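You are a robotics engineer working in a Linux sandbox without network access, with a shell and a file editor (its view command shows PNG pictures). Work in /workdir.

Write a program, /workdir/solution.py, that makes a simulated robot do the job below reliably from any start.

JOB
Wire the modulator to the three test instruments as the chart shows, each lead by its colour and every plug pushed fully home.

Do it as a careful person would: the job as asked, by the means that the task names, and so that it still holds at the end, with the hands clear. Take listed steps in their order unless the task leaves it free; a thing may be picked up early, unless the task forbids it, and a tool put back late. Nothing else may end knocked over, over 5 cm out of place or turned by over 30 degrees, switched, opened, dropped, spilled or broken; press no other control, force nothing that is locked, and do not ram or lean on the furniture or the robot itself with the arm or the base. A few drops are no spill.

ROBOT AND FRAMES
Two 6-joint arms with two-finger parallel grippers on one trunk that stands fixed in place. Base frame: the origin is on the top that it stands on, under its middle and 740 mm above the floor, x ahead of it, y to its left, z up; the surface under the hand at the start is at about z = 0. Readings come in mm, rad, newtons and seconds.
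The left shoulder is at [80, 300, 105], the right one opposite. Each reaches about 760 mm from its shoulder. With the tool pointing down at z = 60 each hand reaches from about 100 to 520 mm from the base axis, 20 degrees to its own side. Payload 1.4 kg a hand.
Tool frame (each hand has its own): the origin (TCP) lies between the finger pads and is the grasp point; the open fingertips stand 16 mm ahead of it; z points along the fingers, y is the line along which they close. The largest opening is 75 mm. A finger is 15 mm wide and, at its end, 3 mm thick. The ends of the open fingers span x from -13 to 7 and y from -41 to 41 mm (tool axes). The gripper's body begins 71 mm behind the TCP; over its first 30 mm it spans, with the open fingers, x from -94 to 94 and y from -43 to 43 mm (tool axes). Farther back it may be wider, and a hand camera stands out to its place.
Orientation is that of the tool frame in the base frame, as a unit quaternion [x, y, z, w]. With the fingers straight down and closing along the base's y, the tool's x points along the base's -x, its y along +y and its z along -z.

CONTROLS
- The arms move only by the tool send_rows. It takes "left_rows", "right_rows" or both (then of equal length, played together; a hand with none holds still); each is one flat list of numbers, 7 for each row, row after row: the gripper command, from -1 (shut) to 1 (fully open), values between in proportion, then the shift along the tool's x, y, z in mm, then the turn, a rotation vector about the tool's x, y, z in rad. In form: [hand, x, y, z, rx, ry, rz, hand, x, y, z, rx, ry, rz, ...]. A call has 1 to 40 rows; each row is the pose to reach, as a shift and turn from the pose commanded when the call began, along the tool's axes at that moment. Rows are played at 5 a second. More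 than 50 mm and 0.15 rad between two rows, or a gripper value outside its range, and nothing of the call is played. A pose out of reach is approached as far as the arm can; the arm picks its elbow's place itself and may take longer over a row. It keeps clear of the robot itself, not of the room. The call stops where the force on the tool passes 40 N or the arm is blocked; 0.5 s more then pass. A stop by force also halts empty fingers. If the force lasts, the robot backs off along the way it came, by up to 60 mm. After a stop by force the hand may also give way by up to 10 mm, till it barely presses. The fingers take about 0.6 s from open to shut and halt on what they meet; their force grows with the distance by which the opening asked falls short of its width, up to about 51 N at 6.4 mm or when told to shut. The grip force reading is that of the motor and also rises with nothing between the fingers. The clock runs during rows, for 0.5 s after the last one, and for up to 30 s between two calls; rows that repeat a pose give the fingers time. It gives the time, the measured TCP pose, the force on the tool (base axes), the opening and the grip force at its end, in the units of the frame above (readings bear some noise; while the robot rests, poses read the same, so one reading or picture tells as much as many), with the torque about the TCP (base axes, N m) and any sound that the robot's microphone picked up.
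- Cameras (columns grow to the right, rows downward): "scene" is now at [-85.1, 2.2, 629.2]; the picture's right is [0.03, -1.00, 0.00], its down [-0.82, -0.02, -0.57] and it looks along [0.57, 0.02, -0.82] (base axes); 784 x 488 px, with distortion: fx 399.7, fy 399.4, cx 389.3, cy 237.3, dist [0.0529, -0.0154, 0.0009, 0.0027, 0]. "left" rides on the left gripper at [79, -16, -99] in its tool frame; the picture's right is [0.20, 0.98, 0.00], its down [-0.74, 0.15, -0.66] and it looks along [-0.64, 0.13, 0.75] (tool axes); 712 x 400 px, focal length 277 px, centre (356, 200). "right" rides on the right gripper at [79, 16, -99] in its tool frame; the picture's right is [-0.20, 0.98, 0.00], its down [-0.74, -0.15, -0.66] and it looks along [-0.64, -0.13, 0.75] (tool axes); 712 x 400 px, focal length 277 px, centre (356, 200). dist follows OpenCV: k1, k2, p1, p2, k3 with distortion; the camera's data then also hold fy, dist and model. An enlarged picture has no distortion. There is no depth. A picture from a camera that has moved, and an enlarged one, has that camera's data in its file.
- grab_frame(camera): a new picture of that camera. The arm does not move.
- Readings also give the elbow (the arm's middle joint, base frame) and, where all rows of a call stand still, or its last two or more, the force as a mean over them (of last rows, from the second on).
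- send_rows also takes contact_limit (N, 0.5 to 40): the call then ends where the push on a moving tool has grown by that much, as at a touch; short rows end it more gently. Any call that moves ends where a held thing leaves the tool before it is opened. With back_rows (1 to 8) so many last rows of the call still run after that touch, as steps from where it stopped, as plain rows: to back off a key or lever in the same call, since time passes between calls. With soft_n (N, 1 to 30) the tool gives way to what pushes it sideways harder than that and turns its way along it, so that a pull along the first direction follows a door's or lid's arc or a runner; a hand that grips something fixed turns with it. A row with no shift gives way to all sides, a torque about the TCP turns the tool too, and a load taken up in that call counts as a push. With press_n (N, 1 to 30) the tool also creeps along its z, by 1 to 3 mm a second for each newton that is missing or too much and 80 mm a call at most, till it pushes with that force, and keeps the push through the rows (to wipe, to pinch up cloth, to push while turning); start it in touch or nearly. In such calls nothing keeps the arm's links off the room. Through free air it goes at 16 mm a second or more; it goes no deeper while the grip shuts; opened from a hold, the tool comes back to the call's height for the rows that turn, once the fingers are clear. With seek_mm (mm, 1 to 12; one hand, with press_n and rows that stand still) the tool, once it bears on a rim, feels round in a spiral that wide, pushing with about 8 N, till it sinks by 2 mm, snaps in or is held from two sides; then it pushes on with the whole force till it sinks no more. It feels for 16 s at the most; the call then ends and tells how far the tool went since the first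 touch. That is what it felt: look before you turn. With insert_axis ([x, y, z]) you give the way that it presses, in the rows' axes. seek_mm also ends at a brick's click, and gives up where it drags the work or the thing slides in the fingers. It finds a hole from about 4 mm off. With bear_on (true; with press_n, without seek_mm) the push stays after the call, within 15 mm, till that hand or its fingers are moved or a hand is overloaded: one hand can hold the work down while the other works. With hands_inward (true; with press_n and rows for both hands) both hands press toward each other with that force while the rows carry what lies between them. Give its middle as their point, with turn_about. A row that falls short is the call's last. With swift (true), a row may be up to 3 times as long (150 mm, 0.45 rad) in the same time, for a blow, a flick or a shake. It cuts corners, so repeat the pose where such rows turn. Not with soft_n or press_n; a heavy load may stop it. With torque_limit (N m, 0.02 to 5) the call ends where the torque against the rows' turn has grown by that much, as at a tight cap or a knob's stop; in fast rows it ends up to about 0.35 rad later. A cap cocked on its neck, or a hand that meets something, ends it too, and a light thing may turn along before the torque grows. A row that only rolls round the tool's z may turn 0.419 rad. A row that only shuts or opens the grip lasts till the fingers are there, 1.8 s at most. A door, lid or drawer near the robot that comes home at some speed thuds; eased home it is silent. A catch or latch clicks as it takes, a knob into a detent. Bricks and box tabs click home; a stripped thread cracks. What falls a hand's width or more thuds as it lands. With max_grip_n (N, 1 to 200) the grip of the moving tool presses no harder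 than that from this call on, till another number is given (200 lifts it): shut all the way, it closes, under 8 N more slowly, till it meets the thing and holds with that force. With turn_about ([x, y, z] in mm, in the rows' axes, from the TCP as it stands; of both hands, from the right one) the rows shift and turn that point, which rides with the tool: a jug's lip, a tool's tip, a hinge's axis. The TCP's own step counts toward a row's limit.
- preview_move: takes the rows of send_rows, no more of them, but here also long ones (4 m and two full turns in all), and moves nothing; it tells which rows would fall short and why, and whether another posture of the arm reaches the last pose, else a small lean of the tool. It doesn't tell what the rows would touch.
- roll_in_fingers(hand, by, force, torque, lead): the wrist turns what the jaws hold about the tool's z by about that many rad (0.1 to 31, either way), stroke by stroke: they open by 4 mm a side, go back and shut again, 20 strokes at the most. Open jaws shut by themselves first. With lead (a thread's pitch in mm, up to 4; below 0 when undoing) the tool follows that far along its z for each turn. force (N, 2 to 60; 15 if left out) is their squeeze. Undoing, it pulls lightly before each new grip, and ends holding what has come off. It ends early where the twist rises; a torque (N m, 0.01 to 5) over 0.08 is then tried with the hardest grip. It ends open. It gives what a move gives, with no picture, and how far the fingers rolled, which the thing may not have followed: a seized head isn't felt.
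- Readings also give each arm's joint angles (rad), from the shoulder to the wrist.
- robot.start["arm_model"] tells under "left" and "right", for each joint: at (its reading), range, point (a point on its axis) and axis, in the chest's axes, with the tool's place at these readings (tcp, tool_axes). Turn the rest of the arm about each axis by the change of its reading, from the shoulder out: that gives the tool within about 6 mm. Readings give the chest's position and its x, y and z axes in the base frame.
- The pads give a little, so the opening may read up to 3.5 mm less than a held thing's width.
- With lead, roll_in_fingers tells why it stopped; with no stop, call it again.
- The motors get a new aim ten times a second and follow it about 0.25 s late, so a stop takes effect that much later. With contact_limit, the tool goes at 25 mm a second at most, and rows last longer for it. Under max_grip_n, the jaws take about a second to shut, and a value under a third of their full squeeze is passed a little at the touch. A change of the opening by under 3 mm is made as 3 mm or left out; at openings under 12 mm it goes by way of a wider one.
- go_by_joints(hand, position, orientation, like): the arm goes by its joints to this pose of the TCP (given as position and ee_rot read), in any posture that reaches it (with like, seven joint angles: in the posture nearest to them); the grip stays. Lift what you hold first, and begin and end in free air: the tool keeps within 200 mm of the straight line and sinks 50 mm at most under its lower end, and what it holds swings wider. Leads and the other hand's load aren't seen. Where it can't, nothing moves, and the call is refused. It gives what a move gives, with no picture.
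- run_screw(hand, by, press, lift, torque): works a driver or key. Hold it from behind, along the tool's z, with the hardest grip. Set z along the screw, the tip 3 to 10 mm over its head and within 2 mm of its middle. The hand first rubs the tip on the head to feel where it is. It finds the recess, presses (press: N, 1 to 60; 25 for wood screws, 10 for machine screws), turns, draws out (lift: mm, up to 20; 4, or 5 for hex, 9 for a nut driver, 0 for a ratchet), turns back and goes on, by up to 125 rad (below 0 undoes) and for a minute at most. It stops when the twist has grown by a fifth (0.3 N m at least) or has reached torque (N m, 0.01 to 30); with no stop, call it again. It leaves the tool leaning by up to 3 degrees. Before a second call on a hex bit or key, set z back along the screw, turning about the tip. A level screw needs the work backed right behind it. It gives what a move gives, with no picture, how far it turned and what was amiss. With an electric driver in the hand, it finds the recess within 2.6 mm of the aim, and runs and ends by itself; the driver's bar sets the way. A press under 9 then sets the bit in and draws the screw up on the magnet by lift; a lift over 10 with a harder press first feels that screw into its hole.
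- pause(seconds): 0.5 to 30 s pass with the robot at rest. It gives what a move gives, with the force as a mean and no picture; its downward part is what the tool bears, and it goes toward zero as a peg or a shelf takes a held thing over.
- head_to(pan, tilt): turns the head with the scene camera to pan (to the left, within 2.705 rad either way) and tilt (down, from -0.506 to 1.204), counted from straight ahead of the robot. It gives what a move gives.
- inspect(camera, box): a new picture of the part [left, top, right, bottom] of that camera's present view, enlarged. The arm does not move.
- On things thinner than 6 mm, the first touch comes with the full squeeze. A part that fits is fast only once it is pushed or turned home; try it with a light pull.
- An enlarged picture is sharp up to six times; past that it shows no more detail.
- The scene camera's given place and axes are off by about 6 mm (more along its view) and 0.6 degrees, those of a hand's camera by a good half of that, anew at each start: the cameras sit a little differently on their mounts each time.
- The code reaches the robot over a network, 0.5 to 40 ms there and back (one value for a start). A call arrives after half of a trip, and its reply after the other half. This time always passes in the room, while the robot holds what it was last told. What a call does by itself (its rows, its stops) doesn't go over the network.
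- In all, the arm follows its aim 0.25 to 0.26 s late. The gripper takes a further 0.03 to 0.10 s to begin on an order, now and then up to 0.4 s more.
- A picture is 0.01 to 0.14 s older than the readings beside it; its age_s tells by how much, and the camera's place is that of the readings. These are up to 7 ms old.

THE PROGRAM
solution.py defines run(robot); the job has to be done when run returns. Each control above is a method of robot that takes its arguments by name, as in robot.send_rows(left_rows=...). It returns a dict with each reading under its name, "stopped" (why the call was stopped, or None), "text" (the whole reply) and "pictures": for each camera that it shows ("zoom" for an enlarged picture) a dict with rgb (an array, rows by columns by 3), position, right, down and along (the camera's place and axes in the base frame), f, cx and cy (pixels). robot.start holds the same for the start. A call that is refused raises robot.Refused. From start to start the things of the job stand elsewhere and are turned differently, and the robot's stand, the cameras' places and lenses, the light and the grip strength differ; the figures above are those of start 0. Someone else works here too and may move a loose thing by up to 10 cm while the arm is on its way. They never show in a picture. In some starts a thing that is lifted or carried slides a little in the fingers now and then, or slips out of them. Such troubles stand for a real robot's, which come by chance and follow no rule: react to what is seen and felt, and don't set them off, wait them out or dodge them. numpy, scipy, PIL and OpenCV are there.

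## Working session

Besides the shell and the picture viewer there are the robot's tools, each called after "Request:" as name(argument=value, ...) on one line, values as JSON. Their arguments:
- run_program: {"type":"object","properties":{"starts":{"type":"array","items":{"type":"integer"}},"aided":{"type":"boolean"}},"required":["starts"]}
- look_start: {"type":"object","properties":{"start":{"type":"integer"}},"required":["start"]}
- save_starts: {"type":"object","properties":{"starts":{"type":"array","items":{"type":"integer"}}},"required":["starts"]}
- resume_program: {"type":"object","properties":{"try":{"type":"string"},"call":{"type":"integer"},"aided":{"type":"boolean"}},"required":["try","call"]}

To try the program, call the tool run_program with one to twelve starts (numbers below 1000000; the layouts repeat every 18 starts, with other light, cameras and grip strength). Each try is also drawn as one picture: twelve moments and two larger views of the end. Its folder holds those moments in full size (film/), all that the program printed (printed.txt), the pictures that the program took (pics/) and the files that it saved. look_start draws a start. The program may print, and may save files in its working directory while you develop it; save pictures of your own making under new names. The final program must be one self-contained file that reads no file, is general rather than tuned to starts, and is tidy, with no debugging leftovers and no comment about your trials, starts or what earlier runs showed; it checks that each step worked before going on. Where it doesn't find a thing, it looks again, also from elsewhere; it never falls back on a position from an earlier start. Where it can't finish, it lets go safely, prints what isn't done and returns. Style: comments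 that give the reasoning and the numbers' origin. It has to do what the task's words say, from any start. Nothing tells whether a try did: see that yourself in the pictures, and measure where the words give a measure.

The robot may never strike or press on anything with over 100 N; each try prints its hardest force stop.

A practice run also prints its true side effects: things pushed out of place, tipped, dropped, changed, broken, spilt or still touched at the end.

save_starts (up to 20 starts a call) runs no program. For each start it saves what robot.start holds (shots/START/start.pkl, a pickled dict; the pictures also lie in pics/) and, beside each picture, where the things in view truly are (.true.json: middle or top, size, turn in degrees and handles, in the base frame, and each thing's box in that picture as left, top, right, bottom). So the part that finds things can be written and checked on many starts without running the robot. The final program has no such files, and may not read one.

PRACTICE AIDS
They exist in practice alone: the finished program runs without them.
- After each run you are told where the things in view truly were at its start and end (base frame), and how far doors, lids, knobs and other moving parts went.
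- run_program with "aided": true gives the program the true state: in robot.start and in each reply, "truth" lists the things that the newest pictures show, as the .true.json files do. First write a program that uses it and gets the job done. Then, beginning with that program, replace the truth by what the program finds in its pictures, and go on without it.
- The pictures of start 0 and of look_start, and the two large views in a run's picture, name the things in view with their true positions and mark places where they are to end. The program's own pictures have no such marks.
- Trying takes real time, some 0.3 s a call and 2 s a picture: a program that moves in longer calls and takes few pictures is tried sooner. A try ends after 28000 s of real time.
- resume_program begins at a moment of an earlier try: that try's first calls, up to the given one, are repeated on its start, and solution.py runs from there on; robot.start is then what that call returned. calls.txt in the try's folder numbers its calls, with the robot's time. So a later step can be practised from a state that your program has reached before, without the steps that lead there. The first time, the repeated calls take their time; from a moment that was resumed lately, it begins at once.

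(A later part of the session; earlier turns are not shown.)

```bash
cd /workdir; sed -n 1,290p src/f_job.py
```

```text
# ---------------------------------------------------------------- the job

def grasp_pose(lean, flip, x, z):
    """The tool in a plug's frame, with the fingertips' middle at x and their lowest corner at z."""
    return flat_pose(x, 0, z + FINGER_REAR * np.sin(lean), flip) @ pose(R=leaning(lean)) @ pose((0, 0, -FINGER_END))


def plug_box(k):
    """What a plug in socket k takes up, with its stiff sleeve: near, far, right, left, height."""
    return -45, 0, SOCKET_Y[k] - 8, SOCKET_Y[k] + 8, SOCKET_Z + 8


# For plugging in. The fingers are broad plates: upright they would meet the cases' top edges before
# the plug is home, and leaning much more the hand's camera would meet the mat.
GRASP = grasp_pose(np.radians(40), 0, -19.7, -6.6)
# For laying a plug elsewhere. The tips stay 3 to 5 mm up, above most of a cord that lies beside it.
SHIFTING_GRASPS = [grasp_pose(lean, flip, x, z) for x, z in ((-14, -4), (-9, -2), (-19, -2))
                   for lean in (0.25, 0, 0.6) for flip in (0, np.pi)]
# For pulling a plug out by its cord, which is then treated like a plug's body lying at the same place.
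CORD_GRASPS = [grasp_pose(lean, flip, -BODY_LENGTH / 2, -BODY_HALF) for lean in (0.15, 0.5) for flip in (0, np.pi)]
HOVER = 55.0            # the highest place from which the hand's camera still sees the plug
# The held plug is measured here (socket frame): nose down, so that bare mat lies behind its outline.
CHECKPOINT = pose((-70, 0, -8), turn((0, 0.55, 0)))
RELEASE_OPENING = 26.0  # lets go of the 14 mm body and stays clear of the next plug, 42 mm away
MIN_SLACK = 0.1         # rad: covers the joints' zero errors and sag
MIN_CLEARANCE = 4.0     # what the head's pictures may be off by, against the instruments
CLEAR = 0.45            # open plugs score over 0.6 in a survey, other things under 0.4
MAX_MOVES = 32

Plug = namedtuple("Plug", "colour pose clarity")
Move = namedtuple("Move", "plug hand grasp socket spot by_cord", defaults=(None, None, False))   # to a socket or to a spot


class Job:
    def __init__(self, robot):
        self.robot, self.readings = robot, dict(robot.start)
        self.hands = left, right = [Hand(robot, name, self.readings) for name in ("left", "right")]
        left.other, right.other = right, left
        self.scene = None       # the scene camera's whole picture
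        self.row = None
        self.wiring = None      # colour: its two sockets
        self.serves = {}        # socket: the hands that can push a plug into it
        self.plugged = {}       # socket: colour
        self.failures = []      # the moves that came to nothing
        self.pulls = []         # the colour of each cord that has been pulled
        self.seen_close = []    # the plugs' poses as the hands' cameras found them

    # ------------------------------------------------------------ getting one's bearings

    def socket(self, k):
        return self.row @ pose((0, SOCKET_Y[k], SOCKET_Z))

    def park(self, hand):
        """High and drawn back, where the arm hides least of the mat."""
        hand.travel(flat_pose(255, hand.side * 355, 250, hand.side * 0.27) @ pose(R=leaning(0.55)), step=45)

    def turn_head(self, pan, tilt):
        self.readings.update(self.robot.head_to(pan=pan, tilt=tilt))
        self.scene = View(self.robot.grab_frame(camera="scene")["pictures"]["scene"])

    def enlarge(self, points):
        """A scene picture of these points of the row frame."""
        box = self.scene.box_round(self.scene.project(apply(self.row, points)))
        return View(self.robot.inspect(camera="scene", box=box)["pictures"]["zoom"])

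    def sight(self, hand):
        """Find the tool's true pose from the instruments' fronts in its camera."""
        view = hand.look()
        C = inv(view.T) @ self.row
        pivot = apply(inv(self.row), hand.tool()[:3, 3])
        # The wide search allows for the 6 degrees by which an arm may be off before it has been sighted.
        wide = [pose((0, 0, dz), turn((0, 0, a))) @ C for a in np.radians(range(-6, 7, 2)) for dz in (-10, 0, 10)]
        for guesses, reach in [([C], 12), (wide, 40)][not hand.sightings:]:
            found, good = fit_row(view, guesses, C, (0.05,) * 3 + (10,) * 3, pivot, reach)
            if good.sum() > 90:
                hand.sighted(self.row @ inv(found) @ inv(hand.mount))
                return True
        return False

    def calibrate(self, hand):
        """The camera's place from the fingertips against the mat, then the joints' errors from the row."""
        for y in (190, 130, 70):
            hand.travel(flat_pose(min(self.row[0, 3] - 125, 300), hand.side * y, 130, -hand.side * 0.3) @ pose(R=leaning(0.1)))
            mount, share = fit_mount(hand.look(apply(hand.tool(), (5, 0, 8)), 32), hand.mount, FULL_OPENING)
            if share > 0.45:
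                hand.mount = mount
                break
        for y, yaw in ((170, 0), (60, -0.3), (-40, 0.4), (120, 0.2), (0, 0)):
            T = self.row @ flat_pose(-100, hand.side * y, 80, hand.side * yaw) @ pose(R=leaning(0.6))
            if len(hand.sightings) < 3 and hand.reaches(T):
                hand.go(T)
                self.sight(hand)
        if not hand.sightings:
            raise Setback(f"the {hand.name} camera does not find the instruments")

    def prepare(self):
        for hand in self.hands:
            self.park(hand)
        for pan, tilt in ((0, 0.95), (0.2, 0.85), (-0.2, 0.85), (0, 0.75)):
            self.turn_head(pan, tilt)
            self.row = locate_row(self.scene)
            if self.row is not None:
                self.wiring = read_chart(self.enlarge(chart_plane(*grid((-260, 260), (80, 240)).T)), self.row)
            if self.wiring:
                break
        else:
            raise Setback("the instruments and their chart are not to be seen")
        for hand in self.hands:
            self.calibrate(hand)
            self.park(hand)
        for k in sum(self.wiring.values(), ()):
            self.serves[k] = [hand for hand in self.hands if self.can_serve(hand, k)]

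    def surveys(self):
        """Looks at the mat: from the head, also at its edges if a plug is missing, and at last with the hands."""
        def survey(views, looking=None):
            return Survey(self.row, views, sum((hand.spheres(hand is not looking) for hand in self.hands), [(np.zeros(3), 65)]))

        (near, right), (far, left) = AREA
        views = [self.enlarge(grid((90 - self.row[0, 3], far), sides, (0,))) for sides in ((-400, 10), (-10, 390))]
        seen = survey(views)
        if any(sum(clarity > CLEAR for clarity, _ in seen.plugs(colour)) < len(self.open_sockets(colour)) for colour in COLOURS):
            self.turn_head(0, 1.15)
            seen = survey([self.enlarge(grid((near, far), (y - 225, y + 225), (0,))) for y in (right + 225, left - 225)] + views)
            self.turn_head(0, 0.95)
        yield seen
        for hand in self.hands:
            # From over the middle, towards the foot of the other arm.
            T = flat_pose(240, hand.side * 30, 170, -hand.side * 1.9) @ pose(R=leaning(0))
            if hand.reaches(T):
                hand.travel(T)
                seen = survey([hand.look()], hand)
                self.park(hand)
                yield seen

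    # ------------------------------------------------------------ planning

    def clearance(self, T, opening=30.0, load=np.zeros((0, 3)), boxes=None):
        """How far the hand at T, and these points that it carries, keep off what stands on the bench."""
        if boxes is None:
            boxes = [(0, CASE_DEPTH, right, left, top) for left, right, top in CASES] + BESIDE + [plug_box(k) for k in self.plugged]
        x0, x1, y0, y1, top = np.array(boxes).T
        x, y, z = apply(inv(self.row) @ T, np.r_[hand_points(opening), load]).T[..., None]
        return np.max([x0 - x, x - x1, y0 - y, y - y1, z - top], 0).min()

    def ease(self, hand, G):
        """How well a hand can come down to a grasp G: the joints' slack, or -1."""
        q = hand.chain.solve(G) if self.clearance(G) > MIN_CLEARANCE else None
        return -1.0 if q is None else min(hand.chain.slack(q), hand.chain.slack(hand.chain.solve(shifted(G, (0, 0, HOVER)), q)))

    def comes_down(self, hand, G):
        """Whether the robot's own body leaves room for a grasp that may turn out 8 mm from G."""
        return hand.reaches(shifted(G, (0, 0, HOVER)), G, *(shifted(G, d) for d in grid((-8, 8), (-8, 8), (0,))))

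    def can_serve(self, hand, k):
        S, chain = self.socket(k), hand.chain
        poses = [S @ P @ GRASP for P in (CHECKPOINT, pose((-45, 0, 0)), np.eye(4))]
        postures = [chain.solve(T) for T in poses]
        if postures[-1] is not None:
            postures.append(chain.wound_up(postures[-1], MAX_PUSH * S[:3, 0], S[:3, 3]))
        return min(map(chain.slack, postures)) > MIN_SLACK and hand.reaches(*poses)

    def open_sockets(self, colour):
        return [k for k in self.wiring[colour] if k not in self.plugged]

    def failed(self, plug, by_cord=False):
        """The moves that came to nothing with this plug where it lies now."""
        return [move for move in self.failures
                if move.plug.colour == plug.colour and move.by_cord == by_cord and gap(move.plug.pose @ MIDDLE, plug.pose @ MIDDLE)[0] < 25]

    def refined(self, P):
        """A plug that has been seen from close by, and still lies there, is known better from that."""
        return next((Q for Q in self.seen_close[::-1] if gap(P @ MIDDLE, Q @ MIDDLE)[0] < 10 and gap(P, Q)[1] < 0.15), P)

    def loose_plugs(self, survey):
        plugs = []
        for colour in COLOURS:
            found = [Plug(colour, self.refined(P), clarity) for clarity, P in survey.plugs(colour)]
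            # More clear plugs on the mat than open sockets: one has come out again.
            taken = [(survey.cord_at(colour, k), k) for k in self.wiring[colour] if k in self.plugged]
            if sum(plug.clarity > 0.65 for plug in found) > 2 - len(taken) and taken and min(taken)[0] < 0.2:
                del self.plugged[min(taken)[1]]
            found = [plug for plug in found if len(self.failed(plug)) < (5 if plug.clarity > CLEAR else 1)]
            plugs += found[:len(self.open_sockets(colour))]
        return plugs

    def direct_moves(self, plug, partner):
        """The ways to take a plug from where it lies to a socket, each with its merit."""
        sockets, failed = self.open_sockets(plug.colour), self.failed(plug)
        if sum(move.socket is not None for move in failed) >= 2:
            return
        for hand in self.hands:
            ease = self.ease(hand, plug.pose @ GRASP)
            for k in sockets:
                if ease > MIN_SLACK and hand in self.serves[k]:
                    # The ends keep their sides, so that the lead is not twisted. The nearer hand is the more exact.
                    lies_left = plug.pose[1, 3] > partner.pose[1, 3] if partner else np.sin(heading(plug.pose)) > 0
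                    twisted = len(sockets) == 2 and lies_left != (k == min(sockets))
                    reach = np.linalg.norm(plug.pose[:2, 3] - hand.chain.points[0, :2])
                    merit = min(ease, 0.4) - 0.9 * twisted - reach / 1500 - 0.5 * sum(move.hand is hand for move in failed)
                    yield merit, Move(plug, hand, GRASP, socket=k)

    def flat(self, T):
        """Place and heading in the row frame, each as x + iy."""
        T = inv(self.row) @ T
        return complex(*T[:2, 3]), np.exp(1j * heading(T))

    def lying(self, place, way):
        return self.row @ flat_pose(place.real, place.imag, BODY_HALF, np.angle(way)) @ inv(MIDDLE)

    def other_end(self, colour, partner):
        """The pose of a lead's other plug, or None, and whether it is plugged in."""
        fixed = [self.socket(k) for k in self.wiring[colour] if k in self.plugged]
        return fixed[0] if fixed else partner and partner.pose, bool(fixed)

    def spots(self, survey, plug, partner):
        """Bare places from which the plug could go straight to a socket, those that ask least of the cord first."""
        sockets = self.open_sockets(plug.colour)
        x, y, yaw = grid(range(-290, -60, 20), range(-275, 276, 25), np.radians(range(-162, 163, 18))).T
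        places, ways, (place, way) = x + 1j * y, np.exp(1j * yaw), self.flat(plug.pose @ MIDDLE)
        # The cord is springy: a plug best stays where it is laid if it is swung round the lead's other end.
        other, fixed = self.other_end(plug.colour, partner)
        anchor = place - CORD_LENGTH * way if other is None else self.flat(other @ pose((-45, 0, 0)))[0]
        chords, chord = places - anchor, place - anchor
        room = survey.at(survey.room, on_mat(places[:, None] + ways[:, None] * (-16, 0, 19), BODY_HALF)).min(1)
        costs = (np.abs(places - place) / 130 + 1.5 * np.abs(np.angle(ways * chord / (way * chords + 1e-9)))
                 + np.maximum(0, abs(chord) - np.abs(chords)) / 100 + np.maximum(0, 28 - room) / 5)
        allowed = (np.abs(places - place) > 35) & (x + self.row[0, 3] > 150)
        if fixed:
            allowed &= np.abs(chords) < max(CORD_LENGTH - 50, abs(chord))
        for i in np.flatnonzero(allowed)[np.argsort(costs[allowed])][:600]:
            spot = self.lying(places[i], ways[i])
            # The cord may still turn the plug a little when it is let go.
            hands = [hand for hand in self.hands if any(hand in self.serves[k] for k in sockets) and all(
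                self.ease(hand, about_middle(spot, angles=(0, 0, turned)) @ GRASP) > 2 * MIN_SLACK for turned in (0, -0.3, 0.3))]
            if any(self.comes_down(hand, spot @ GRASP) for hand in hands):
                yield spot

    def holds(self, survey, plug, by_cord=False):
        """The hands and grasps that could take a plug or a piece of cord just to move it, the best first."""
        def merit(hand, grasp):
            again = sum(move.hand is hand and np.allclose(move.grasp, grasp) for move in self.failed(plug, by_cord))
            crowding = survey.crowding(plug.colour, plug.pose, apply(grasp, (0, 0, FINGER_END))[0])
            G = plug.pose @ grasp
            return min(self.ease(hand, G), 0.3) + min(self.clearance(G), 12) / 40 - 0.2 * again - crowding

        holds = [(hand, grasp) for grasp in (CORD_GRASPS if by_cord else SHIFTING_GRASPS) for hand in self.hands
                 if self.ease(hand, plug.pose @ grasp) > MIN_SLACK / 2]
        return (hold for hold in sorted(holds, key=lambda hold: -round(merit(*hold), 1)) if self.comes_down(hold[0], plug.pose @ hold[1]))

    def transfer(self, survey, plug, spots, by_cord=False):
        """The move to the first of these spots that one of the holds allows, or None."""
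        holds = list(self.holds(survey, plug, by_cord))
        for spot in islice(spots, 25 if holds else 0):
            for hand, grasp in holds:
                if self.ease(hand, spot @ grasp) > MIN_SLACK:
                    # The wrist must not take the long way round, which would wind the cord on the fingers.
                    route = hand.route(plug.pose @ grasp, spot @ grasp, 0)
                    swing = np.ptp(np.unwrap([heading(T @ inv(grasp)) for T in route]))
                    if swing < 3.3 and self.comes_down(hand, spot @ grasp):
                        return Move(plug, hand, grasp, spot=spot, by_cord=by_cord)
        return None

    def pull(self, survey, colour, plug, partner):
        """A move that draws a plug into the open by its cord, or None. With no plug given, one that is not seen."""
        other, fixed = self.other_end(colour, partner)
        if (plug is None and other is None) or self.pulls.count(colour) >= 5:
            return None
        cord = survey.trace(colour, plug.pose) if plug else survey.trace(colour, other)[::-1]
        unseen = 0 if plug else CORD_LENGTH - STEP * len(cord)
        x, y = grid(range(-270, -60, 20), range(-350, 351, 35)).T
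        goals = (x + 1j * y)[x + self.row[0, 3] > 180]
        for i in range(2, len(cord) - 2, 3):
            ahead, way = unseen + STEP * i, cord[i - 2] - cord[i + 2]
            piece = Plug(colour, self.lying(cord[i], way), 1.0)
            # From a socket the cord hangs in the air for some 130 mm.
            if fixed and CORD_LENGTH - ahead < 130:
                break
            if survey.crowding(colour, piece.pose, -BODY_LENGTH / 2) > 0.03 or self.failed(piece, True):
                continue
            # The plug trails like a thing on a string, and should come to lie well within both hands' reach.
            back = cord[0] - goals
            ends = goals + back / np.abs(back) * np.minimum(ahead + 25, np.abs(back) + unseen)
            inside = np.clip(ends.real, max(210 - self.row[0, 3], -230), -100) + 1j * np.clip(ends.imag, -230, 230)
            costs = np.abs(ends - inside) + 0.15 * np.abs(goals - cord[i]) + 15 * np.abs(np.angle(back / way))
            allowed = np.abs(back) > STEP * i + 40
            if fixed:
                allowed &= np.abs(goals - self.flat(other @ pose((-45, 0, 0)))[0]) < CORD_LENGTH - ahead - 20
```

```bash
cd /workdir; sed -n 290,520p src/f_job.py; cat src/z_run.py src/x_dev.py src/x_devtools.py build.sh brief.sh ed.py
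```

```text
                allowed &= np.abs(goals - self.flat(other @ pose((-45, 0, 0)))[0]) < CORD_LENGTH - ahead - 20
            order = np.flatnonzero(allowed)[np.argsort(costs[allowed])]
            move = self.transfer(survey, piece, (self.lying(goals[k], back[k]) for k in order), by_cord=True)
            if move:
                return move
        return None

    def options(self, survey):
        """What could be done next: merit, colour, plug (None if unseen), the lead's other loose plug, direct move."""
        plugs = self.loose_plugs(survey)
        # The loose plugs to which a plug in each open socket would bar the way.
        bars = {k: [plug for plug in plugs if self.clearance(plug.pose @ GRASP, boxes=[plug_box(k)]) < 10]
                for k in self.serves if k not in self.plugged}
        for colour in COLOURS:
            sockets, ends = self.open_sockets(colour), [plug for plug in plugs if plug.colour == colour]
            if len(ends) < len(sockets):
                yield 0.0, colour, None, ends[0] if ends else None, None
            for plug, partner in zip(ends, ends[::-1] if len(ends) == 2 else [None]):
                # A lead is finished before the next is begun. One that lies on top goes first, or it would be hooked,
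                # and so do plugs near the fronts, before loops of cord come to lie on them.
                merit = 2.0 * (len(sockets) == 1) + apply(inv(self.row), plug.pose[:3, 3])[0] / 400
                merit += 0.8 * bool(partner and survey.on_top(colour, plug.pose, partner.pose))
                merit -= 3 * max(0, 0.7 - plug.clarity) + 0.7 * len(self.failed(plug))
                crowded = 10 * max(0, survey.crowding(colour, plug.pose, apply(GRASP, (0, 0, FINGER_END))[0]) - 0.06)
                early = [k for k in sockets if any(other is not plug for other in bars[k])]
                direct = list(self.direct_moves(plug, partner))
                for more, move in direct:
                    yield merit + more - crowded - 1.2 * bool(early) - 2.5 * (move.socket in early), colour, plug, partner, move
                # A plug whose socket has to wait is shifted only if it is in the way itself.
                waits = bool(early and direct) and not any(other is plug for barred in bars.values() for other in barred)
                yield merit - 1.4 - 3.7 * waits, colour, plug, partner, None

    def best_move(self, survey):
        for _, colour, plug, partner, move in sorted(self.options(survey), key=lambda option: -option[0]):
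            if move is None:
                move = plug and self.transfer(survey, plug, self.spots(survey, plug, partner)) or self.pull(survey, colour, plug, partner)
            elif not self.comes_down(move.hand, plug.pose @ GRASP):
                continue
            elif len(self.open_sockets(colour)) == 2 and not (partner and next(self.holds(survey, partner), None)):
                # The other end is out of reach, and is more easily drawn out while this one is still loose.
                move = self.pull(survey, colour, partner, plug) or move
            if move:
                return move
        return None

    # ------------------------------------------------------------ picking up and putting down

    def find_plug(self, hand, colour, P, near):
        """The plug's pose from the hand's camera, looked for round P, and more widely if it is not there."""
        for radius, reach, span, enough in ((22, 70, 0.05, 0.55), (30, 90, 0.3, 0.38)) if near else ((34, 80, 0.3, 0.5), (55, 140, 0.7, 0.45)):
            view = hand.look((P @ MIDDLE)[:3, 3], radius)
            C = inv(view.T) @ P
            if span < 0.1:
                guesses = [about_middle(C, (x, 0, 0), (0, pitch, yaw)) for x, pitch, yaw in grid((-5, 0, 5), *[(-span, 0, span)] * 2)]
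            else:
                # A twisted cord may keep the body rolled on one of its edges.
                C = inv(view.T) @ laid_flat(P)
                guesses = [about_middle(C, angles=(roll, pitch, yaw)) for yaw in np.linspace(-span, span, 9 if span < 0.5 else 15)
                           for roll, pitch in ((0, -0.15), (0, 0), (0, 0.15), (-0.4, 0), (0.4, 0), (np.pi / 4, 0))]
            for found, share in fit_plug(view, guesses, C, (0.3, 0.1, 0.3, 10, 10, 4), reach):
                same = near and gap(found @ MIDDLE, C @ MIDDLE)[0] < 9
                if share > enough and abs((view.T @ found @ MIDDLE)[2, 3] - BODY_HALF) < 15 and (same or has_colour(view, found, colour)):
                    return view.T @ found
        raise Setback("the plug is not where it was seen")

    def is_held(self, move):
        """The pads give: the 14 mm body reads about 12.8, or 14.3 over its edges, and the 5 mm cord about 4."""
        least, most = (1.5, 7) if move.by_cord else (11.5, 15.5)
        return not move.hand.opening and least < move.hand.reading("grip_width") < most

    def straddle_cord(self, move):
        hand, G = move.hand, move.plug.pose @ move.grasp
        hand.opening = 36.0     # for the errors of the head's picture and of the arm together
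        hand.travel(shifted(G, (0, 0, 30)))
        hand.nudge(shifted(G, (0, 0, 8)))
        hand.touch_down(G)
        return move.plug.pose

    def straddle_plug(self, move):
        """Set the fingers round the plug; returns where it lies."""
        (colour, P, _), hand, grasp = move[:3]
        hand.opening = 30.0
        hand.travel(shifted(P @ grasp, (0, 0, HOVER)))
        P = self.find_plug(hand, colour, P, near=False)
        if self.clearance(laid_flat(P) @ grasp, 23) < 1:
            self.seen_close.append(laid_flat(P))
            raise Setback("there is no room for the fingers")
        hand.nudge(shifted(laid_flat(P) @ grasp, (0, 0, 15)))
        P = laid_flat(self.find_plug(hand, colour, P, near=True))
        # A narrow opening, so that a cord beside the plug stays outside the fingers.
        hand.opening = 23.0
        hand.nudge(shifted(P @ grasp, (0, 0, 5)))
        hand.nudge(P @ grasp)
        return P

    def pick(self, move):
        P = self.straddle_cord(move) if move.by_cord else self.straddle_plug(move)
        move.hand.grip(0.0)
        if not self.is_held(move):
            move.hand.grip(RELEASE_OPENING)
            raise Setback("the fingers did not close on it alone")
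        return P

    def carry(self, move, goal):
        """As low as the way allows, so as not to strain the cord."""
        hand, load = move.hand, apply(inv(move.grasp), grid((-40, 0, PIN_LENGTH[move.plug.colour]), (0,), (-9, 7)))
        for height in (50 if move.by_cord else 70, 100, TRAVEL_HEIGHT + 10):
            if all(self.clearance(T, 14, load) > MIN_CLEARANCE for T in hand.route(hand.tool(), goal, height)):
                break
        # A plug that is drawn by its cord may snag; 18 N is more than the joints' friction shows.
        hand.limits = {"contact_limit": 18} if move.by_cord else {}
        try:
            hand.travel(goal, height, step=22)
        finally:
            hand.limits = {}
        if not self.is_held(move):
            raise Setback("it has slipped")

    def put_down(self, move, P):
        self.carry(move, shifted(P @ move.grasp, (0, 0, 12)))
        move.hand.nudge(shifted(P @ move.grasp, (0, 0, 4 if move.by_cord else 1)))
        move.hand.grip(RELEASE_OPENING)

    # ------------------------------------------------------------ plugging in

    def measure_held(self, hand, held):
        """The plug's pose in the tool frame and whether that is sure. The fingers fix its y and its yaw."""
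        def unrolled(found):
            """The pin is round, so only where it points counts."""
            D = GRASP @ hand.mount @ found
            return inv(GRASP) @ pose(D[:3, 3], turn((0, -np.arcsin(D[2, 0]), 0)))

        view = hand.look(apply(hand.tool() @ held, MIDDLE[:3, 3]), 18)
        C, image = inv(hand.mount) @ held, against_mat(view)
        guesses = [about_middle(C, (x, 0, z), (roll, pitch, 0))
                   for x, z, roll, pitch in grid(range(-8, 9, 4), (-4, 0, 4), (0, np.pi / 4), np.linspace(-0.3, 0.3, 9))]
        fits = fit_plug(view, guesses, C, (0.5, 0.1, 0.005, 3, 0.1, 3), 35, lambda C: held_outline(C, hand.mount))
        for found, share in fits:
            # The crease between its top and its back can pass for the outline, but has no mat above it.
            outline = held_outline(found, hand.mount)
            uv, inward = edge_frame(view, found, outline)
            top = apply(inv(C) @ found, outline[0]) - (inv(C) @ found)[:3, 3]
            above = pixels_at(image, (uv - 8 * inward)[(top[:, 2] > 5) & (np.abs(top[:, 1]) < 5)])
            if share > max(0.38, fits[0][1] - 0.15) and np.sum(np.ptp(above, axis=1) < 0.13) > len(above) / 2:
                return unrolled(found), True
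        return next((unrolled(found) for found, share in fits if share > 0.45 and gap(found, C)[0] < 7), held), False

    def plug_in(self, move):
        hand, S = move.hand, self.socket(move.socket)
        held = inv(GRASP)
        self.carry(move, S @ CHECKPOINT @ GRASP)
        # A second and a third try aim a little off, in case the pin is not quite where it is measured.
        for attempt, aside in enumerate((0, 0.9, -0.9)):
            for step, (x, y) in enumerate(((0, 0), (-12, 12), (-12, -12))):
                if attempt or step:
                    hand.go(S @ pose((x, y, 0)) @ CHECKPOINT @ GRASP, step=20)
                measured, sure = self.measure_held(hand, held)
                if sure:
                    break
            held = measured
            if not self.is_held(move) or self.clearance(S @ inv(held), 14) < 1 or gap(GRASP @ held, np.eye(4))[1] > 0.33:
                raise Setback("the plug sits badly in the fingers")
            if Insertion(hand, S @ pose((0, 0, aside)), held, PIN_LENGTH[move.plug.colour], self.sight).run():
                self.plugged[move.socket] = move.plug.colour
                hand.grip(RELEASE_OPENING)
                hand.follow([hand.command @ pose((0, 0, -45))], step=15)
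                return
        raise Setback("the plug does not go in")

    # ------------------------------------------------------------ the whole

    def withdraw(self, move, lay):
        """After a setback: back away from the fronts, and lay a held plug down where it was taken."""
        hand = move.hand
        try:
            ahead = apply(inv(self.row), hand.tool()[:3, 3])[0] + 75
            if lay is not None and ahead > 0:
                hand.follow([shifted(hand.command, -ahead * self.row[:3, 0])], step=10)
            if self.is_held(move):
                self.put_down(move, lay)
        except Setback as setback:
            print(f"While withdrawing: {setback}")
        if not hand.opening:
            hand.grip(RELEASE_OPENING)

    def make(self, move):
        lay = None
        self.pulls += [move.plug.colour] * move.by_cord
        try:
            lay = self.pick(move)
            if move.socket is None:
                self.put_down(move, move.spot)
            else:
                self.plug_in(move)
        except Setback as setback:
            print(f"The {move.plug.colour} {'cord' if move.by_cord else 'plug'}: {setback}")
            self.failures.append(move)
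            self.withdraw(move, lay)
        self.park(move.hand)

    def work(self):
        self.prepare()
        for _ in range(MAX_MOVES):
            move = None
            for survey in self.surveys():
                move = self.best_move(survey)
                if move or len(self.plugged) == len(self.serves):
                    break
            if not move:
                return
            self.make(move)

    def let_go(self):
        """Open both hands and take them out of the way, as far as that can be done."""
        for hand in self.hands:
            try:
                hand.grip(max(hand.opening, RELEASE_OPENING))
                self.park(hand)
            except Setback as setback:
                print(f"The {hand.name} hand stays where it is: {setback}")

    def report(self):
        if not self.wiring:
            print("Not done: no lead is plugged in.")
        for colour in self.wiring or ():
            missing = [k + 1 for k in self.open_sockets(colour)]
            print(f"Not done: no {colour} plug in socket {missing}, counted from the left." if missing else f"The {colour} lead is in.")


def run(robot):
    job = Job(robot)
    try:
        job.work()
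    except (Setback, robot.Refused) as trouble:
        print(f"Stopping: {trouble}")
        job.let_go()
    job.report()

def wrap(owner,name,after=None,before=None):
    get=(lambda:owner[name]) if isinstance(owner,dict) else (lambda:getattr(owner,name))
    f=get()
    def g(*a,**k):
        if before: before(*a,**k)
        r=f(*a,**k)
        if after: after(r,*a,**k)
        return r
    if isinstance(owner,dict): owner[name]=g
    else: setattr(owner,name,g)
import time
D={}
def keep(tag,view,**kw):
    LOG.append(dict(tag=tag,png=cv2.imencode('.png',view.rgb.astype(np.uint8))[1],f=view.f,centre=view.centre,T=view.T,dist=view.dist,n=D['robot'].n,**kw))
def tell(h,tag=''):
    extra=[l[:90] for l in h.readings['text'].split('\n') if not l.startswith(('left_','right_','chest','head','t:','left joints','right joints','stops so'))]
    I=D.get('ins')
    print('    ',tag,show(inv(I.S)@h.tool()@I.tip) if I else show(h.tool()),'F',h.reading('contact_force'),'#',D['robot'].n,*extra)
def a_fit(r,view,guesses,prior,sigma,reach,outline_at=None):
    keep('held' if outline_at else 'find',view,C=r[0][0],fits=r,prior=prior,share=r[0][1],name=D.get('colour'),mount=D['hand'].mount)
    print('  ','held' if outline_at else 'find',show(inv(prior)@r[0][0]),round(r[0][1],2),'#',D['robot'].n)
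wrap(globals(),'fit_plug',a_fit)
wrap(globals(),'fit_mount',lambda r,v,m,w:(print('mount',r[0][:3,3],round(r[1],2)),keep('mount',v,mount=m)))
wrap(globals(),'read_chart',lambda r,v,row:(print('chart',r,show(row)),keep('chart',v,row=row)))
def b_make(s,move):
    D.update(hand=move.hand,colour=move.plug.colour,ins=None)
    print('== move'+'CORD'*move.by_cord,move.plug.colour,round(move.plug.clarity,2),move.hand.name,show(move.plug.pose@MIDDLE),'->',move.socket if move.spot is None else show(move.spot@MIDDLE)+' grasp '+show(move.grasp),'#',D['robot'].n,'t',s.readings['t'])
    if len(s.failures)>=D['cap']: raise Setback('dev cap')
wrap(Job,'make',before=b_make)
wrap(Job,'pick',lambda r,s,move:print('   picked',show(inv(move.plug.pose@MIDDLE)@r@MIDDLE),move.hand.reading('grip_width'),move.hand.reading('contact_force')))
wrap(Job,'measure_held',lambda r,s,hand,held:print('   measured',show(GRASP@r[0]),r[1]))
wrap(Insertion,'run',lambda r,s:(tell(s.hand,f'INSERTED {r}'),D.update(ins=None)),lambda s:D.update(ins=s))
wrap(Job,'sight',lambda r,s,hand:tell(hand,'sight' if r else 'SIGHT FAILED'))
wrap(Job,'prepare',lambda r,s:print('serves',{k:''.join(h.name[0] for h in v) for k,v in s.serves.items()},[np.r_[np.degrees(h.offsets[:6]),h.offsets[6:]] for h in s.hands],'t',s.readings['t']))
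wrap(Insertion,'push',lambda r,s:tell(s.hand,f'pushed {r}'))
wrap(Insertion,'comes_away',lambda r,s:tell(s.hand,f'comes away {r}'))
wrap(Hand,'wind_up',before=lambda h,*a:tell(h,'push') if D.get('ins') else None)
wrap(Hand,'touch_down',lambda r,h,T:tell(h,'touched'))
wrap(Hand,'grip',before=lambda h,o,*a:tell(h,'open') if o>0 else None)
def a_survey(r,s,row,views,spheres):
    for v in views: keep('tile',v,row=row,spheres=spheres,group=D['robot'].n,plugged=dict(D['job'].plugged),q=[h.joints() for h in D['job'].hands])
wrap(Survey,'__init__',a_survey)
wrap(Job,'loose_plugs',lambda r,s,sv:print('loose',*[f"{p.colour[0]}{(p.pose@MIDDLE)[:2,3].round()}/{np.degrees(heading(p.pose)):.0f}/{p.clarity:.2f}" for p in r],'#',D['robot'].n))
wrap(Job,'best_move',lambda r,s,sv:print('  cpu',round(time.process_time()-D['t0'],1),'#',D['robot'].n),lambda s,sv:D.update(t0=time.process_time()))
def run(robot):
    import sys;out=sys.stdout;sys.stdout=open('out.txt','w',1)
    robot=D['robot']=Proxy(robot);job=D['job']=Job(robot);D['cap']=5
    try:
        try: job.work()
        except (Setback,robot.Refused) as e: print('Stopping',e);job.let_go()
        job.report()
    except Exception:
        import traceback;open('crash.txt','w').write(traceback.format_exc());print('CRASH')
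    finally: print('END plugged',job.plugged,'t',job.readings['t']);dump();sys.stdout=out;print(len(job.plugged),len(job.failures))


import pickle
np.set_printoptions(suppress=True, precision=1, linewidth=200)
LOG = []
def things(r):
    t = r.get('truth', [])
    return t if isinstance(t, list) else t['things']
def keep(tag, view, **kw):
    LOG.append(dict(tag=tag, rgb=view.rgb.astype(np.uint8), f=view.f, centre=view.centre, T=view.T, dist=view.dist, **kw))
def dump():
    pickle.dump(LOG, open('log.pkl', 'wb'))
def show(T):
    return f"{T[:3,3]} {np.degrees(Rotation.from_matrix(T[:3,:3]).as_euler('xyz'))}"
class Proxy:
    def __init__(s, robot):
        s.r = robot; s.start = robot.start; s.Refused = robot.Refused; s.n = 0; s.f = open('replies.txt', 'w'); s.last = robot.start
    def __getattr__(s, name):
        def call(**kw):
            s.n += 1
            r = getattr(s.r, name)(**kw)
            short = {k: ((len(v) // 7, np.round(v[-7:], 2).tolist()) if k.endswith('_rows') and isinstance(v, list) else v) for k, v in kw.items()}
            side = 'right' if 'left_rows' in kw else 'left' if 'right_rows' in kw else 'xxxx'
            lines = [l for l in r['text'].split('\n') if not l.startswith(('chest', 'head', side, 'left joints', 'right joints')) and 'elbow:' not in l]
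            s.f.write(f"#{s.n} {name} {short} :: {' | '.join(lines)}\n"); s.f.flush(); s.last = r
            return r
        return call
#!/bin/bash
cat src/[a-g]_*.py src/x_devtools.py src/$1.py > solution.py
#!/bin/bash
# short log of a run: moves, failures, odd measures
for r in "$@"; do echo "##### $r"; grep -v "^     \(sight\|push \|open\|INSERTED True\|pushed True\)\|^mount\|^chart\|^serves\|lead is in\|^END\|^  cpu [0-2]\.\|   held" runs/$r/out.txt | python3 -c "
import sys,re
last=''
for l in sys.stdin:
    l=re.sub(r' +',' ',l.strip()).replace('[ ','[').replace('. ',' ').replace('.]',']').replace(' ]',']')
    if l.startswith('find'):
        if float(l.split(']')[2].split()[0])>.6: continue
    if l.startswith('measured') and l.endswith('True'):
        v=[abs(float(x)) for x in re.findall(r'-?\d+\.?\d*',l)]
        if max(v[:3])<4.5 and max(v[3:])<5: continue
    if l.startswith('picked'):
        v=[abs(float(x)) for x in re.findall(r'-?\d+\.?\d*',l)]
        if max(v[:3])<12 and 12.4<v[6]<13.3 and max(v[7:])<8: continue
    if l.startswith('loose'):
        it=l.split('#')[0];items=re.findall(r'\w\[.*?\]/\S+',it)
        def key(i): 
            v=[float(x) for x in re.findall(r'-?\d+\.?\d*',i)];return i[0],v
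        old=[key(i) for i in last] if last else []
        new=[i for i in items if not any(o[0]==i[0] and max(abs(a-b) for a,b in zip(o[1][:3],key(i)[1][:3]))<6 for o in old)]
        last=items
        if not new: continue
        l=f'loose({len(items)}) '+' '.join(new)+' #'+l.split('#')[1]
    l=re.sub(r'\[0 0 (-?[\d.]+)\]',r'\1°',l);l=l.replace(' 7]',']').replace('== move','==')
    print(l[:170])
"; done
def sub(f,a,b):
    s=open(f).read(); assert s.count(a)==1,(f,a,s.count(a)); open(f,'w').write(s.replace(a,b))
def cut(f,a,b,new):
    s=open(f).read(); assert s.count(a)==1,(f,a,s.count(a)); i=s.index(a); j=s.index(b,i+1); open(f,'w').write(s[:i]+new+s[j:])
J='src/f_job.py'
```

```bash
cd /workdir; cat t_h.py t_lib.py dev.py t_plan.py t_p3.py t_p2.py see.py; ls runs | tail -20; nproc
```

```text
import sys
exec(open('t_lib.py').read())
GRASPI=inv(GRASP)
for run in sys.argv[1:]:
  for l in log(run):
    if l['tag']!='held' or (l['share']>.5 and gap(l['C'],l['prior'])[0]<7): continue
    v=V(l);C=l['prior'];mount=l['mount']
    for rolls,zs,reach in (((0,),(0,),70),((0,.785),(-4,0,4),25)):
        guesses=[about_middle(C,(x,0,z),(roll,pitch,0)) for x,z,roll,pitch in grid(range(-8,9,4),zs,rolls,np.arange(-.3,.31,.075))]
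        import time;t=time.time()
        fits=fit_plug(v,guesses,C,(0.5,0.1,0.005,3,0.1,3),reach,lambda C:held_outline(C,mount))
        print(run,l['n'],round(time.time()-t,1),[ (show(inv(C)@F),round(s,2)) for F,s in fits[:2]])
exec(''.join(open(f).read() for f in sorted(__import__('glob').glob('src/[a-g]_*.py')))+open('src/x_devtools.py').read())
from mont import mont
def V(l):
    rgb=cv2.imdecode(l['png'],1) if 'png' in l else l['rgb']
    return View(dict(rgb=rgb,f=l['f'][0],fy=l['f'][1],cx=l['centre'][0],cy=l['centre'][1],position=l['T'][:3,3],right=l['T'][:3,0],down=l['T'][:3,1],along=l['T'][:3,2],dist=l['dist']))
def log(run): return pickle.load(open(f'runs/{run}/log.pkl','rb'))
def draw(v,C,outline=None,gamma=.75):
    im=(255*(v.rgb/255)**gamma).astype(np.uint8);P=(outline or plug_outline(C))[0]
    for u in v.pixels(apply(C,P))-.5: cv2.circle(im,tuple((u.clip(-999,2000)*16).astype(int)),12,(0,255,255),-1,cv2.LINE_AA,4)
    return im
def pic(l):
    v=V(l)
    if l['tag']=='find': return draw(v,l['C'])[::-1,::-1]
    if l['tag']=='held': return draw(v,l['C'],held_outline(l['C'],l['mount']))[::-1,::-1]
    return v.rgb.astype(np.uint8)
import numpy as np, cv2, json, pickle, glob
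from PIL import Image
from mont import mont
def load(png):
    c=json.load(open(png[:-4]+'.json'))
    for k in ('position','right','down','along'): c[k]=np.array(c[k],float)
    c['rgb']=np.array(Image.open(png).convert('RGB'))
    return c
def proj(c,P):
    d=np.asarray(P,float)-c['position']
    z=d@c['along'];x=d@c['right']/z;y=d@c['down']/z
    if 'dist' in c and c['dist'] is not None:
        k1,k2,p1,p2,k3=c['dist'];r=x*x+y*y;s=1+k1*r+k2*r*r+k3*r**3
        x,y=x*s+2*p1*x*y+p2*(r+2*x*x),y*s+p1*(r+2*y*y)+2*p2*x*y
    return np.stack([x*c['f']+c['cx'],y*c.get('fy',c['f'])+c['cy']],-1)
def front(c,X,y0,y1,z0=-10,z1=100,s=3,off=.5):
    y,z=np.meshgrid(np.arange(y0,y1,-1/s),np.arange(z1,z0,-1/s))
    uv=(proj(c,np.stack([0*y+X,y,z],-1))-off).astype(np.float32)
    return cv2.remap(c['rgb'],uv[...,0],uv[...,1],cv2.INTER_CUBIC)
def truth(i):
    T={}
    for c in ['scene','left','right']:
        for t in json.load(open(f'shots/{i}/pics/000_{c}.true.json'))['things']:
            T[(t['name'],tuple(t['centre']))]=t
    return list(T.values())
# offline planning test on a logged survey
import sys,time
exec(open('t_lib.py').read())
class Fake:
    class Refused(Exception): pass
    def __init__(s,start): s.start=start
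    def preview_move(s,**k): return {'text':'ok'}
def job_at(run,n):
    i=int(run.split('start')[1])%18
    job=Job(Fake(pickle.load(open(f'shots/{i}/start.pkl','rb'))))
    T=[l for l in log(run) if l['tag']=='tile'];g=min({l['group'] for l in T},key=lambda g:abs(g-n));T=[l for l in T if l['group']==g]
    job.row=T[0]['row'];job.plugged=dict(T[0]['plugged']);job.wiring=dict(yellow=(0,3),white=(1,2),red=(4,7),black=(5,8))
    for k in sum(job.wiring.values(),()): job.serves[k]=[h for h in job.hands if job.can_serve(h,k)]
    return job,Survey(job.row,[V(l) for l in T],T[0]['spheres'])
if __name__=='__main__':
  for a in sys.argv[1:]:
    run,ns=a.split(':')
    for n in ns.split(','):
        job,sv=job_at(run,int(n));t=time.time();m=job.best_move(sv)
        print(run,n,round(time.time()-t,1),m and (m.plug.colour,show(m.plug.pose@MIDDLE),m.hand.name,m.socket,m.spot is not None and (show(m.spot@MIDDLE),show(m.grasp))))
import sys
args=sys.argv[1:];sys.argv=sys.argv[:1]
exec(open('t_plan.py').read())
ims=[]
for a in args:
    run,ns=a.split(':')
    for n in ns.split(','):
        job,sv=job_at(run,int(n));t=time.time();plugs=job.loose_plugs(sv)
        im=(np.dstack([sv.shares['red']+sv.shares['yellow']+sv.shares['white'],sv.shares['yellow']+sv.shares['white']+.25*sv.seen,sv.shares['black']+sv.shares['white']]).clip(0,1)*200).astype(np.uint8).copy()
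        px=lambda z:(int(z.imag-AREA[0][1]),int(z.real-AREA[0][0]))
        for c,P in [(p.colour,p.pose) for p in plugs]+[(c,job.socket(k)) for k,c in job.plugged.items()]:
            for z in sv.trace(c,P): cv2.circle(im,px(z),1,(255,0,255),-1)
        m=job.best_move(sv)
        print(run,n,round(time.time()-t,1),[(p.colour[0],round(p.clarity,2).item()) for p in plugs],m and (m.plug.colour,m.by_cord,show(m.plug.pose@MIDDLE),m.hand.name,m.socket,m.spot is not None and show(m.spot@MIDDLE)))
        if m and m.spot is not None: cv2.arrowedLine(im,px(job.flat(m.plug.pose@MIDDLE)[0]),px(job.flat(m.spot@MIDDLE)[0]),(0,255,255),2)
        ims.append(im[::-1,::-1])
mont('pics/m.png',ims,2,.8)
import sys
a=sys.argv[1:];sys.argv=sys.argv[:1]
exec(open('t_plan.py').read())
job,sv=job_at(a[0],int(a[1]))
t=time.time();plugs=job.loose_plugs(sv);print(time.time()-t)
for p in plugs:
    partner=next((o for o in plugs if o.colour==p.colour and o is not p),None)
    print(p.colour,apply(inv(job.row),(p.pose@MIDDLE)[:3,3]),round(np.degrees(heading(p.pose))),'clear',round(job.clearance(p.pose@GRASP),1),'bars',[k for k in job.serves if job.clearance(p.pose@GRASP,boxes=[plug_box(k)])<10],'top',partner and sv.on_top(p.colour,p.pose,partner.pose),[(round(m,2),mv.hand.name,mv.socket) for m,mv in job.direct_moves(p,partner)])
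print({c:len(sv.plugs(c)) for c in COLOURS})
mont('pics/m.png',[(np.dstack([sv.shares['red']+sv.shares['yellow']+sv.shares['white'],sv.shares['yellow']+sv.shares['white']+.3*sv.seen,sv.shares['black']+sv.shares['white']]).clip(0,1)*255).astype(np.uint8)[::-1,::-1]],1,1.3)
import sys
exec(open('t_lib.py').read())
ims=[]
for a in sys.argv[3:]:
    run,ns=a.split(':');L=log(run)
    for n in ns.split(','):
        ims.append(pic(min([l for l in L if l['tag']=='scene'] if n[0]=='s' else L,key=lambda l:abs(l['n']-int(n.lstrip('s'))))))
mont('pics/m.png',ims,int(sys.argv[1]),float(sys.argv[2]))
014_start1
015_start1
016_start0
017_start0
017_start1
017_start2
018_start0
018_start1
018_start2
019_start0
020_start0
020_start3
021_start12
021_start3
021_start4
021_start9
022_start1
022_start12
022_start4
022_start9
2
```

```bash
cd /workdir; python3 see.py 3 0.7 022_start4:196,228,244,280,333 022_start1:248,326 ; grep -n "held\|measured\|== move\|INSERTED\|The " runs/022_start4/out.txt | cut -c1-150 | sed -n 1,80p
```

```text
13:== move red 0.84 right [ 344.7 -348.3    7. ] [  0.    0.  -79.4] -> [ 249.4 -273.6    7. ] [  0.    0.  -90.2] grasp [-18.    0.   13.2] [180.   1
20:== move yellow 0.96 left [363.3 259.1   7. ] [ 0.   0.  71.7] -> 0 # 82 t 61.0
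24:   held [-3.   0.1 -0.3] [-0.9 -0.6  0.2] 0.59 # 91
25:   measured [-3.   0.1 -0.3] [ 0.  -0.6  0. ] True
49:     INSERTED True [13.5 -1.3  0.3] [-0.2 -0.6 -0.2] F [0.5 0.8 1.9] # 130
53:== move black 0.92 left [285.1 245.3   7. ] [ 0.   0.  61.2] -> 5 # 137 t 110.7
57:   held [-2.2  0.1 -0.2] [ 0.2 -0.4  0.1] 0.61 # 146
58:   measured [-2.2  0.1 -0.2] [ 0.  -0.4  0. ] True
79:     INSERTED True [ 8.2 -0.7  0.5] [-0.1  0.3 -0.5] F [-2.3  2.3 -3. ] # 181
83:== move black 0.87 right [ 217.8 -246.3    7. ] [  0.    0.  -29.5] -> 8 # 187 t 158.4
87:   held [11.8  0.1  1.8] [ 0.5 17.2 -0.1] 0.6 # 196
88:   measured [11.8  0.1  1.8] [ 0.  17.2  0. ] True
109:     INSERTED False [-14.7   2.4   2.2] [-0.3 -0.8  0.6] F [4.1 0.2 0.2] # 226
110:   held [ 0.1  0.  -0.2] [ 1.4  2.1 -0. ] 0.61 # 228
111:   measured [11.8  0.1  1.5] [ 0.  19.3  0. ] True
112:The black plug: the plug sits badly in the fingers
116:== move black 0.85 right [ 220.  -247.9    7. ] [  0.    0.  -27.1] -> 8 # 235 t 215.1
120:   held [11.   0.   1.7] [-0.4 18.1 -0.2] 0.57 # 244
121:   measured [11.   0.   1.7] [ 0.  18.1  0. ] True
143:     INSERTED False [-11.6   2.4   7. ] [ 0.4 -1.5 -0.3] F [ 3.4  0.3 -0.7] # 278
144:   held [1.  0.  0.9] [ 1.3 -4.3 -0.1] 0.55 # 280
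145:   measured [12.2  0.   2.2] [ 0.  13.8  0. ] True
176:     INSERTED False [-18.    2.8   1.6] [-0.1 -0.2  0.6] F [ 3.  -1.  -0.9] # 331
177:   held [ 0.2 -0.   2. ] [ 1.  -3.4 -0. ] 0.61 # 333
178:   measured [12.9  0.   4.1] [ 0.  10.4  0. ] True
204:     INSERTED False [-18.1   2.4   0.5] [-0.1 -0.   0.7] F [ 2.4 -0.2  0.3] # 374
205:The black plug: the plug does not go in
209:== move yellow 0.95 left [ 348.4 -166.4    7. ] [  0.   0. -66.] -> [ 289.8 -148.7    7. ] [  0.    0.  -72.2] grasp [-23.    0.   13.1] [180.   3
216:== move black 0.85 right [ 219.8 -248.3    7. ] [  0.    0.  -25.6] -> [ 309.3 -298.8    7. ] [ 0.   0.  -0.2] grasp [-18.    0.   13.2] [180.   1
223:== move black 0.88 right [ 309.5 -301.8    7. ] [0.  0.  3.3] -> 8 # 428 t 382.8
227:   held [-1.1 -0.  -1.3] [-0.2  6.7 -0.2] 0.69 # 437
228:   measured [-1.1 -0.  -1.3] [0.  6.7 0. ] True
241:     INSERTED True [10.3  0.9  2.8] [ 0.5 -0.2  0.6] F [-7.2 -2.2  4.6] # 458
245:== moveCORD red 1.0 left [359.7 119.5   7. ] [ 0.   0.  40.1] -> [270.4  46.3   7. ] [ 0.   0.  39.3] grasp [-21.7   0.   10.3] [180.   28.6 180. 
251:== move yellow 1.0 left [ 292.4 -154.2    7. ] [  0.    0.  -75.2] -> 3 # 482 t 443.7
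255:   held [-2.5  0.  -0.5] [ 0.1 -0.7  0. ] 0.62 # 491
256:   measured [-2.5  0.  -0.5] [ 0.  -0.7  0. ] True
270:     INSERTED True [12.9 -1.   0.7] [-0.3 -0.  -0.5] F [-0.2 -1.1  3.5] # 512
274:== move red 0.91 left [300.4  70.    7. ] [ 0.  0. 26.] -> 4 # 519 t 483.4
278:   held [-2.7  0.1 -0.7] [-0.3 -0.5  0.2] 0.58 # 528
279:   measured [-2.7  0.1 -0.7] [ 0.  -0.5  0. ] True
293:     INSERTED True [ 7.8 -0.8  0.7] [-0.1 -0.1 -0.4] F [ 1.8 -3.8  1.6] # 549
297:== move red 0.88 right [ 261.  -296.5    7. ] [  0.    0.  -74.9] -> 7 # 555 t 521.4
301:   held [ 4.   0.9 -6.1] [47.   8.9  3.8] 0.55 # 564
302:   measured [ 0.2 -0.1 -0.8] [ 0.  -0.7  0. ] True
320:     INSERTED True [7.5 1.9 0.2] [-0.1 -0.3  0.2] F [-2.3 -1.8  0.3] # 594
324:== move white 0.9 left [ 115.7 -156.5    7. ] [  0.    0.  -82.7] -> 2 # 603 t 564.5
328:   held [ 0.7 -0.1 -0.3] [ 0.1 -1.1 -0.1] 0.7 # 612
329:   measured [ 0.7 -0.1 -0.3] [ 0.  -1.1  0. ] True
343:     INSERTED True [12.9 -1.3  1.2] [-0.3 -0.1 -0.2] F [ 1.5 -2.   1.1] # 634
347:== move white 0.94 left [177.8 312.3   7. ] [ 0.   0.  37.3] -> [231.  251.5   7. ] [ 0.   0.  35.8] grasp [-14.   0.  12.] [180.   0. 180.] # 651
354:== move white 0.86 left [231.2 253.1   7. ] [ 0.   0.  24.9] -> 1 # 665 t 623.9
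358:   held [ 2.8  0.  -1.3] [ 1.  -0.9  0.1] 0.51 # 674
359:   measured [ 2.8  0.  -1.3] [ 0.  -0.9  0. ] True
373:     INSERTED True [15.3 -1.9  0.2] [-0.1  0.1 -0.4] F [-2.2  1.4 -1.5] # 695
377:The yellow lead is in.
378:The white lead is in.
379:The red lead is in.
380:The black lead is in.
```

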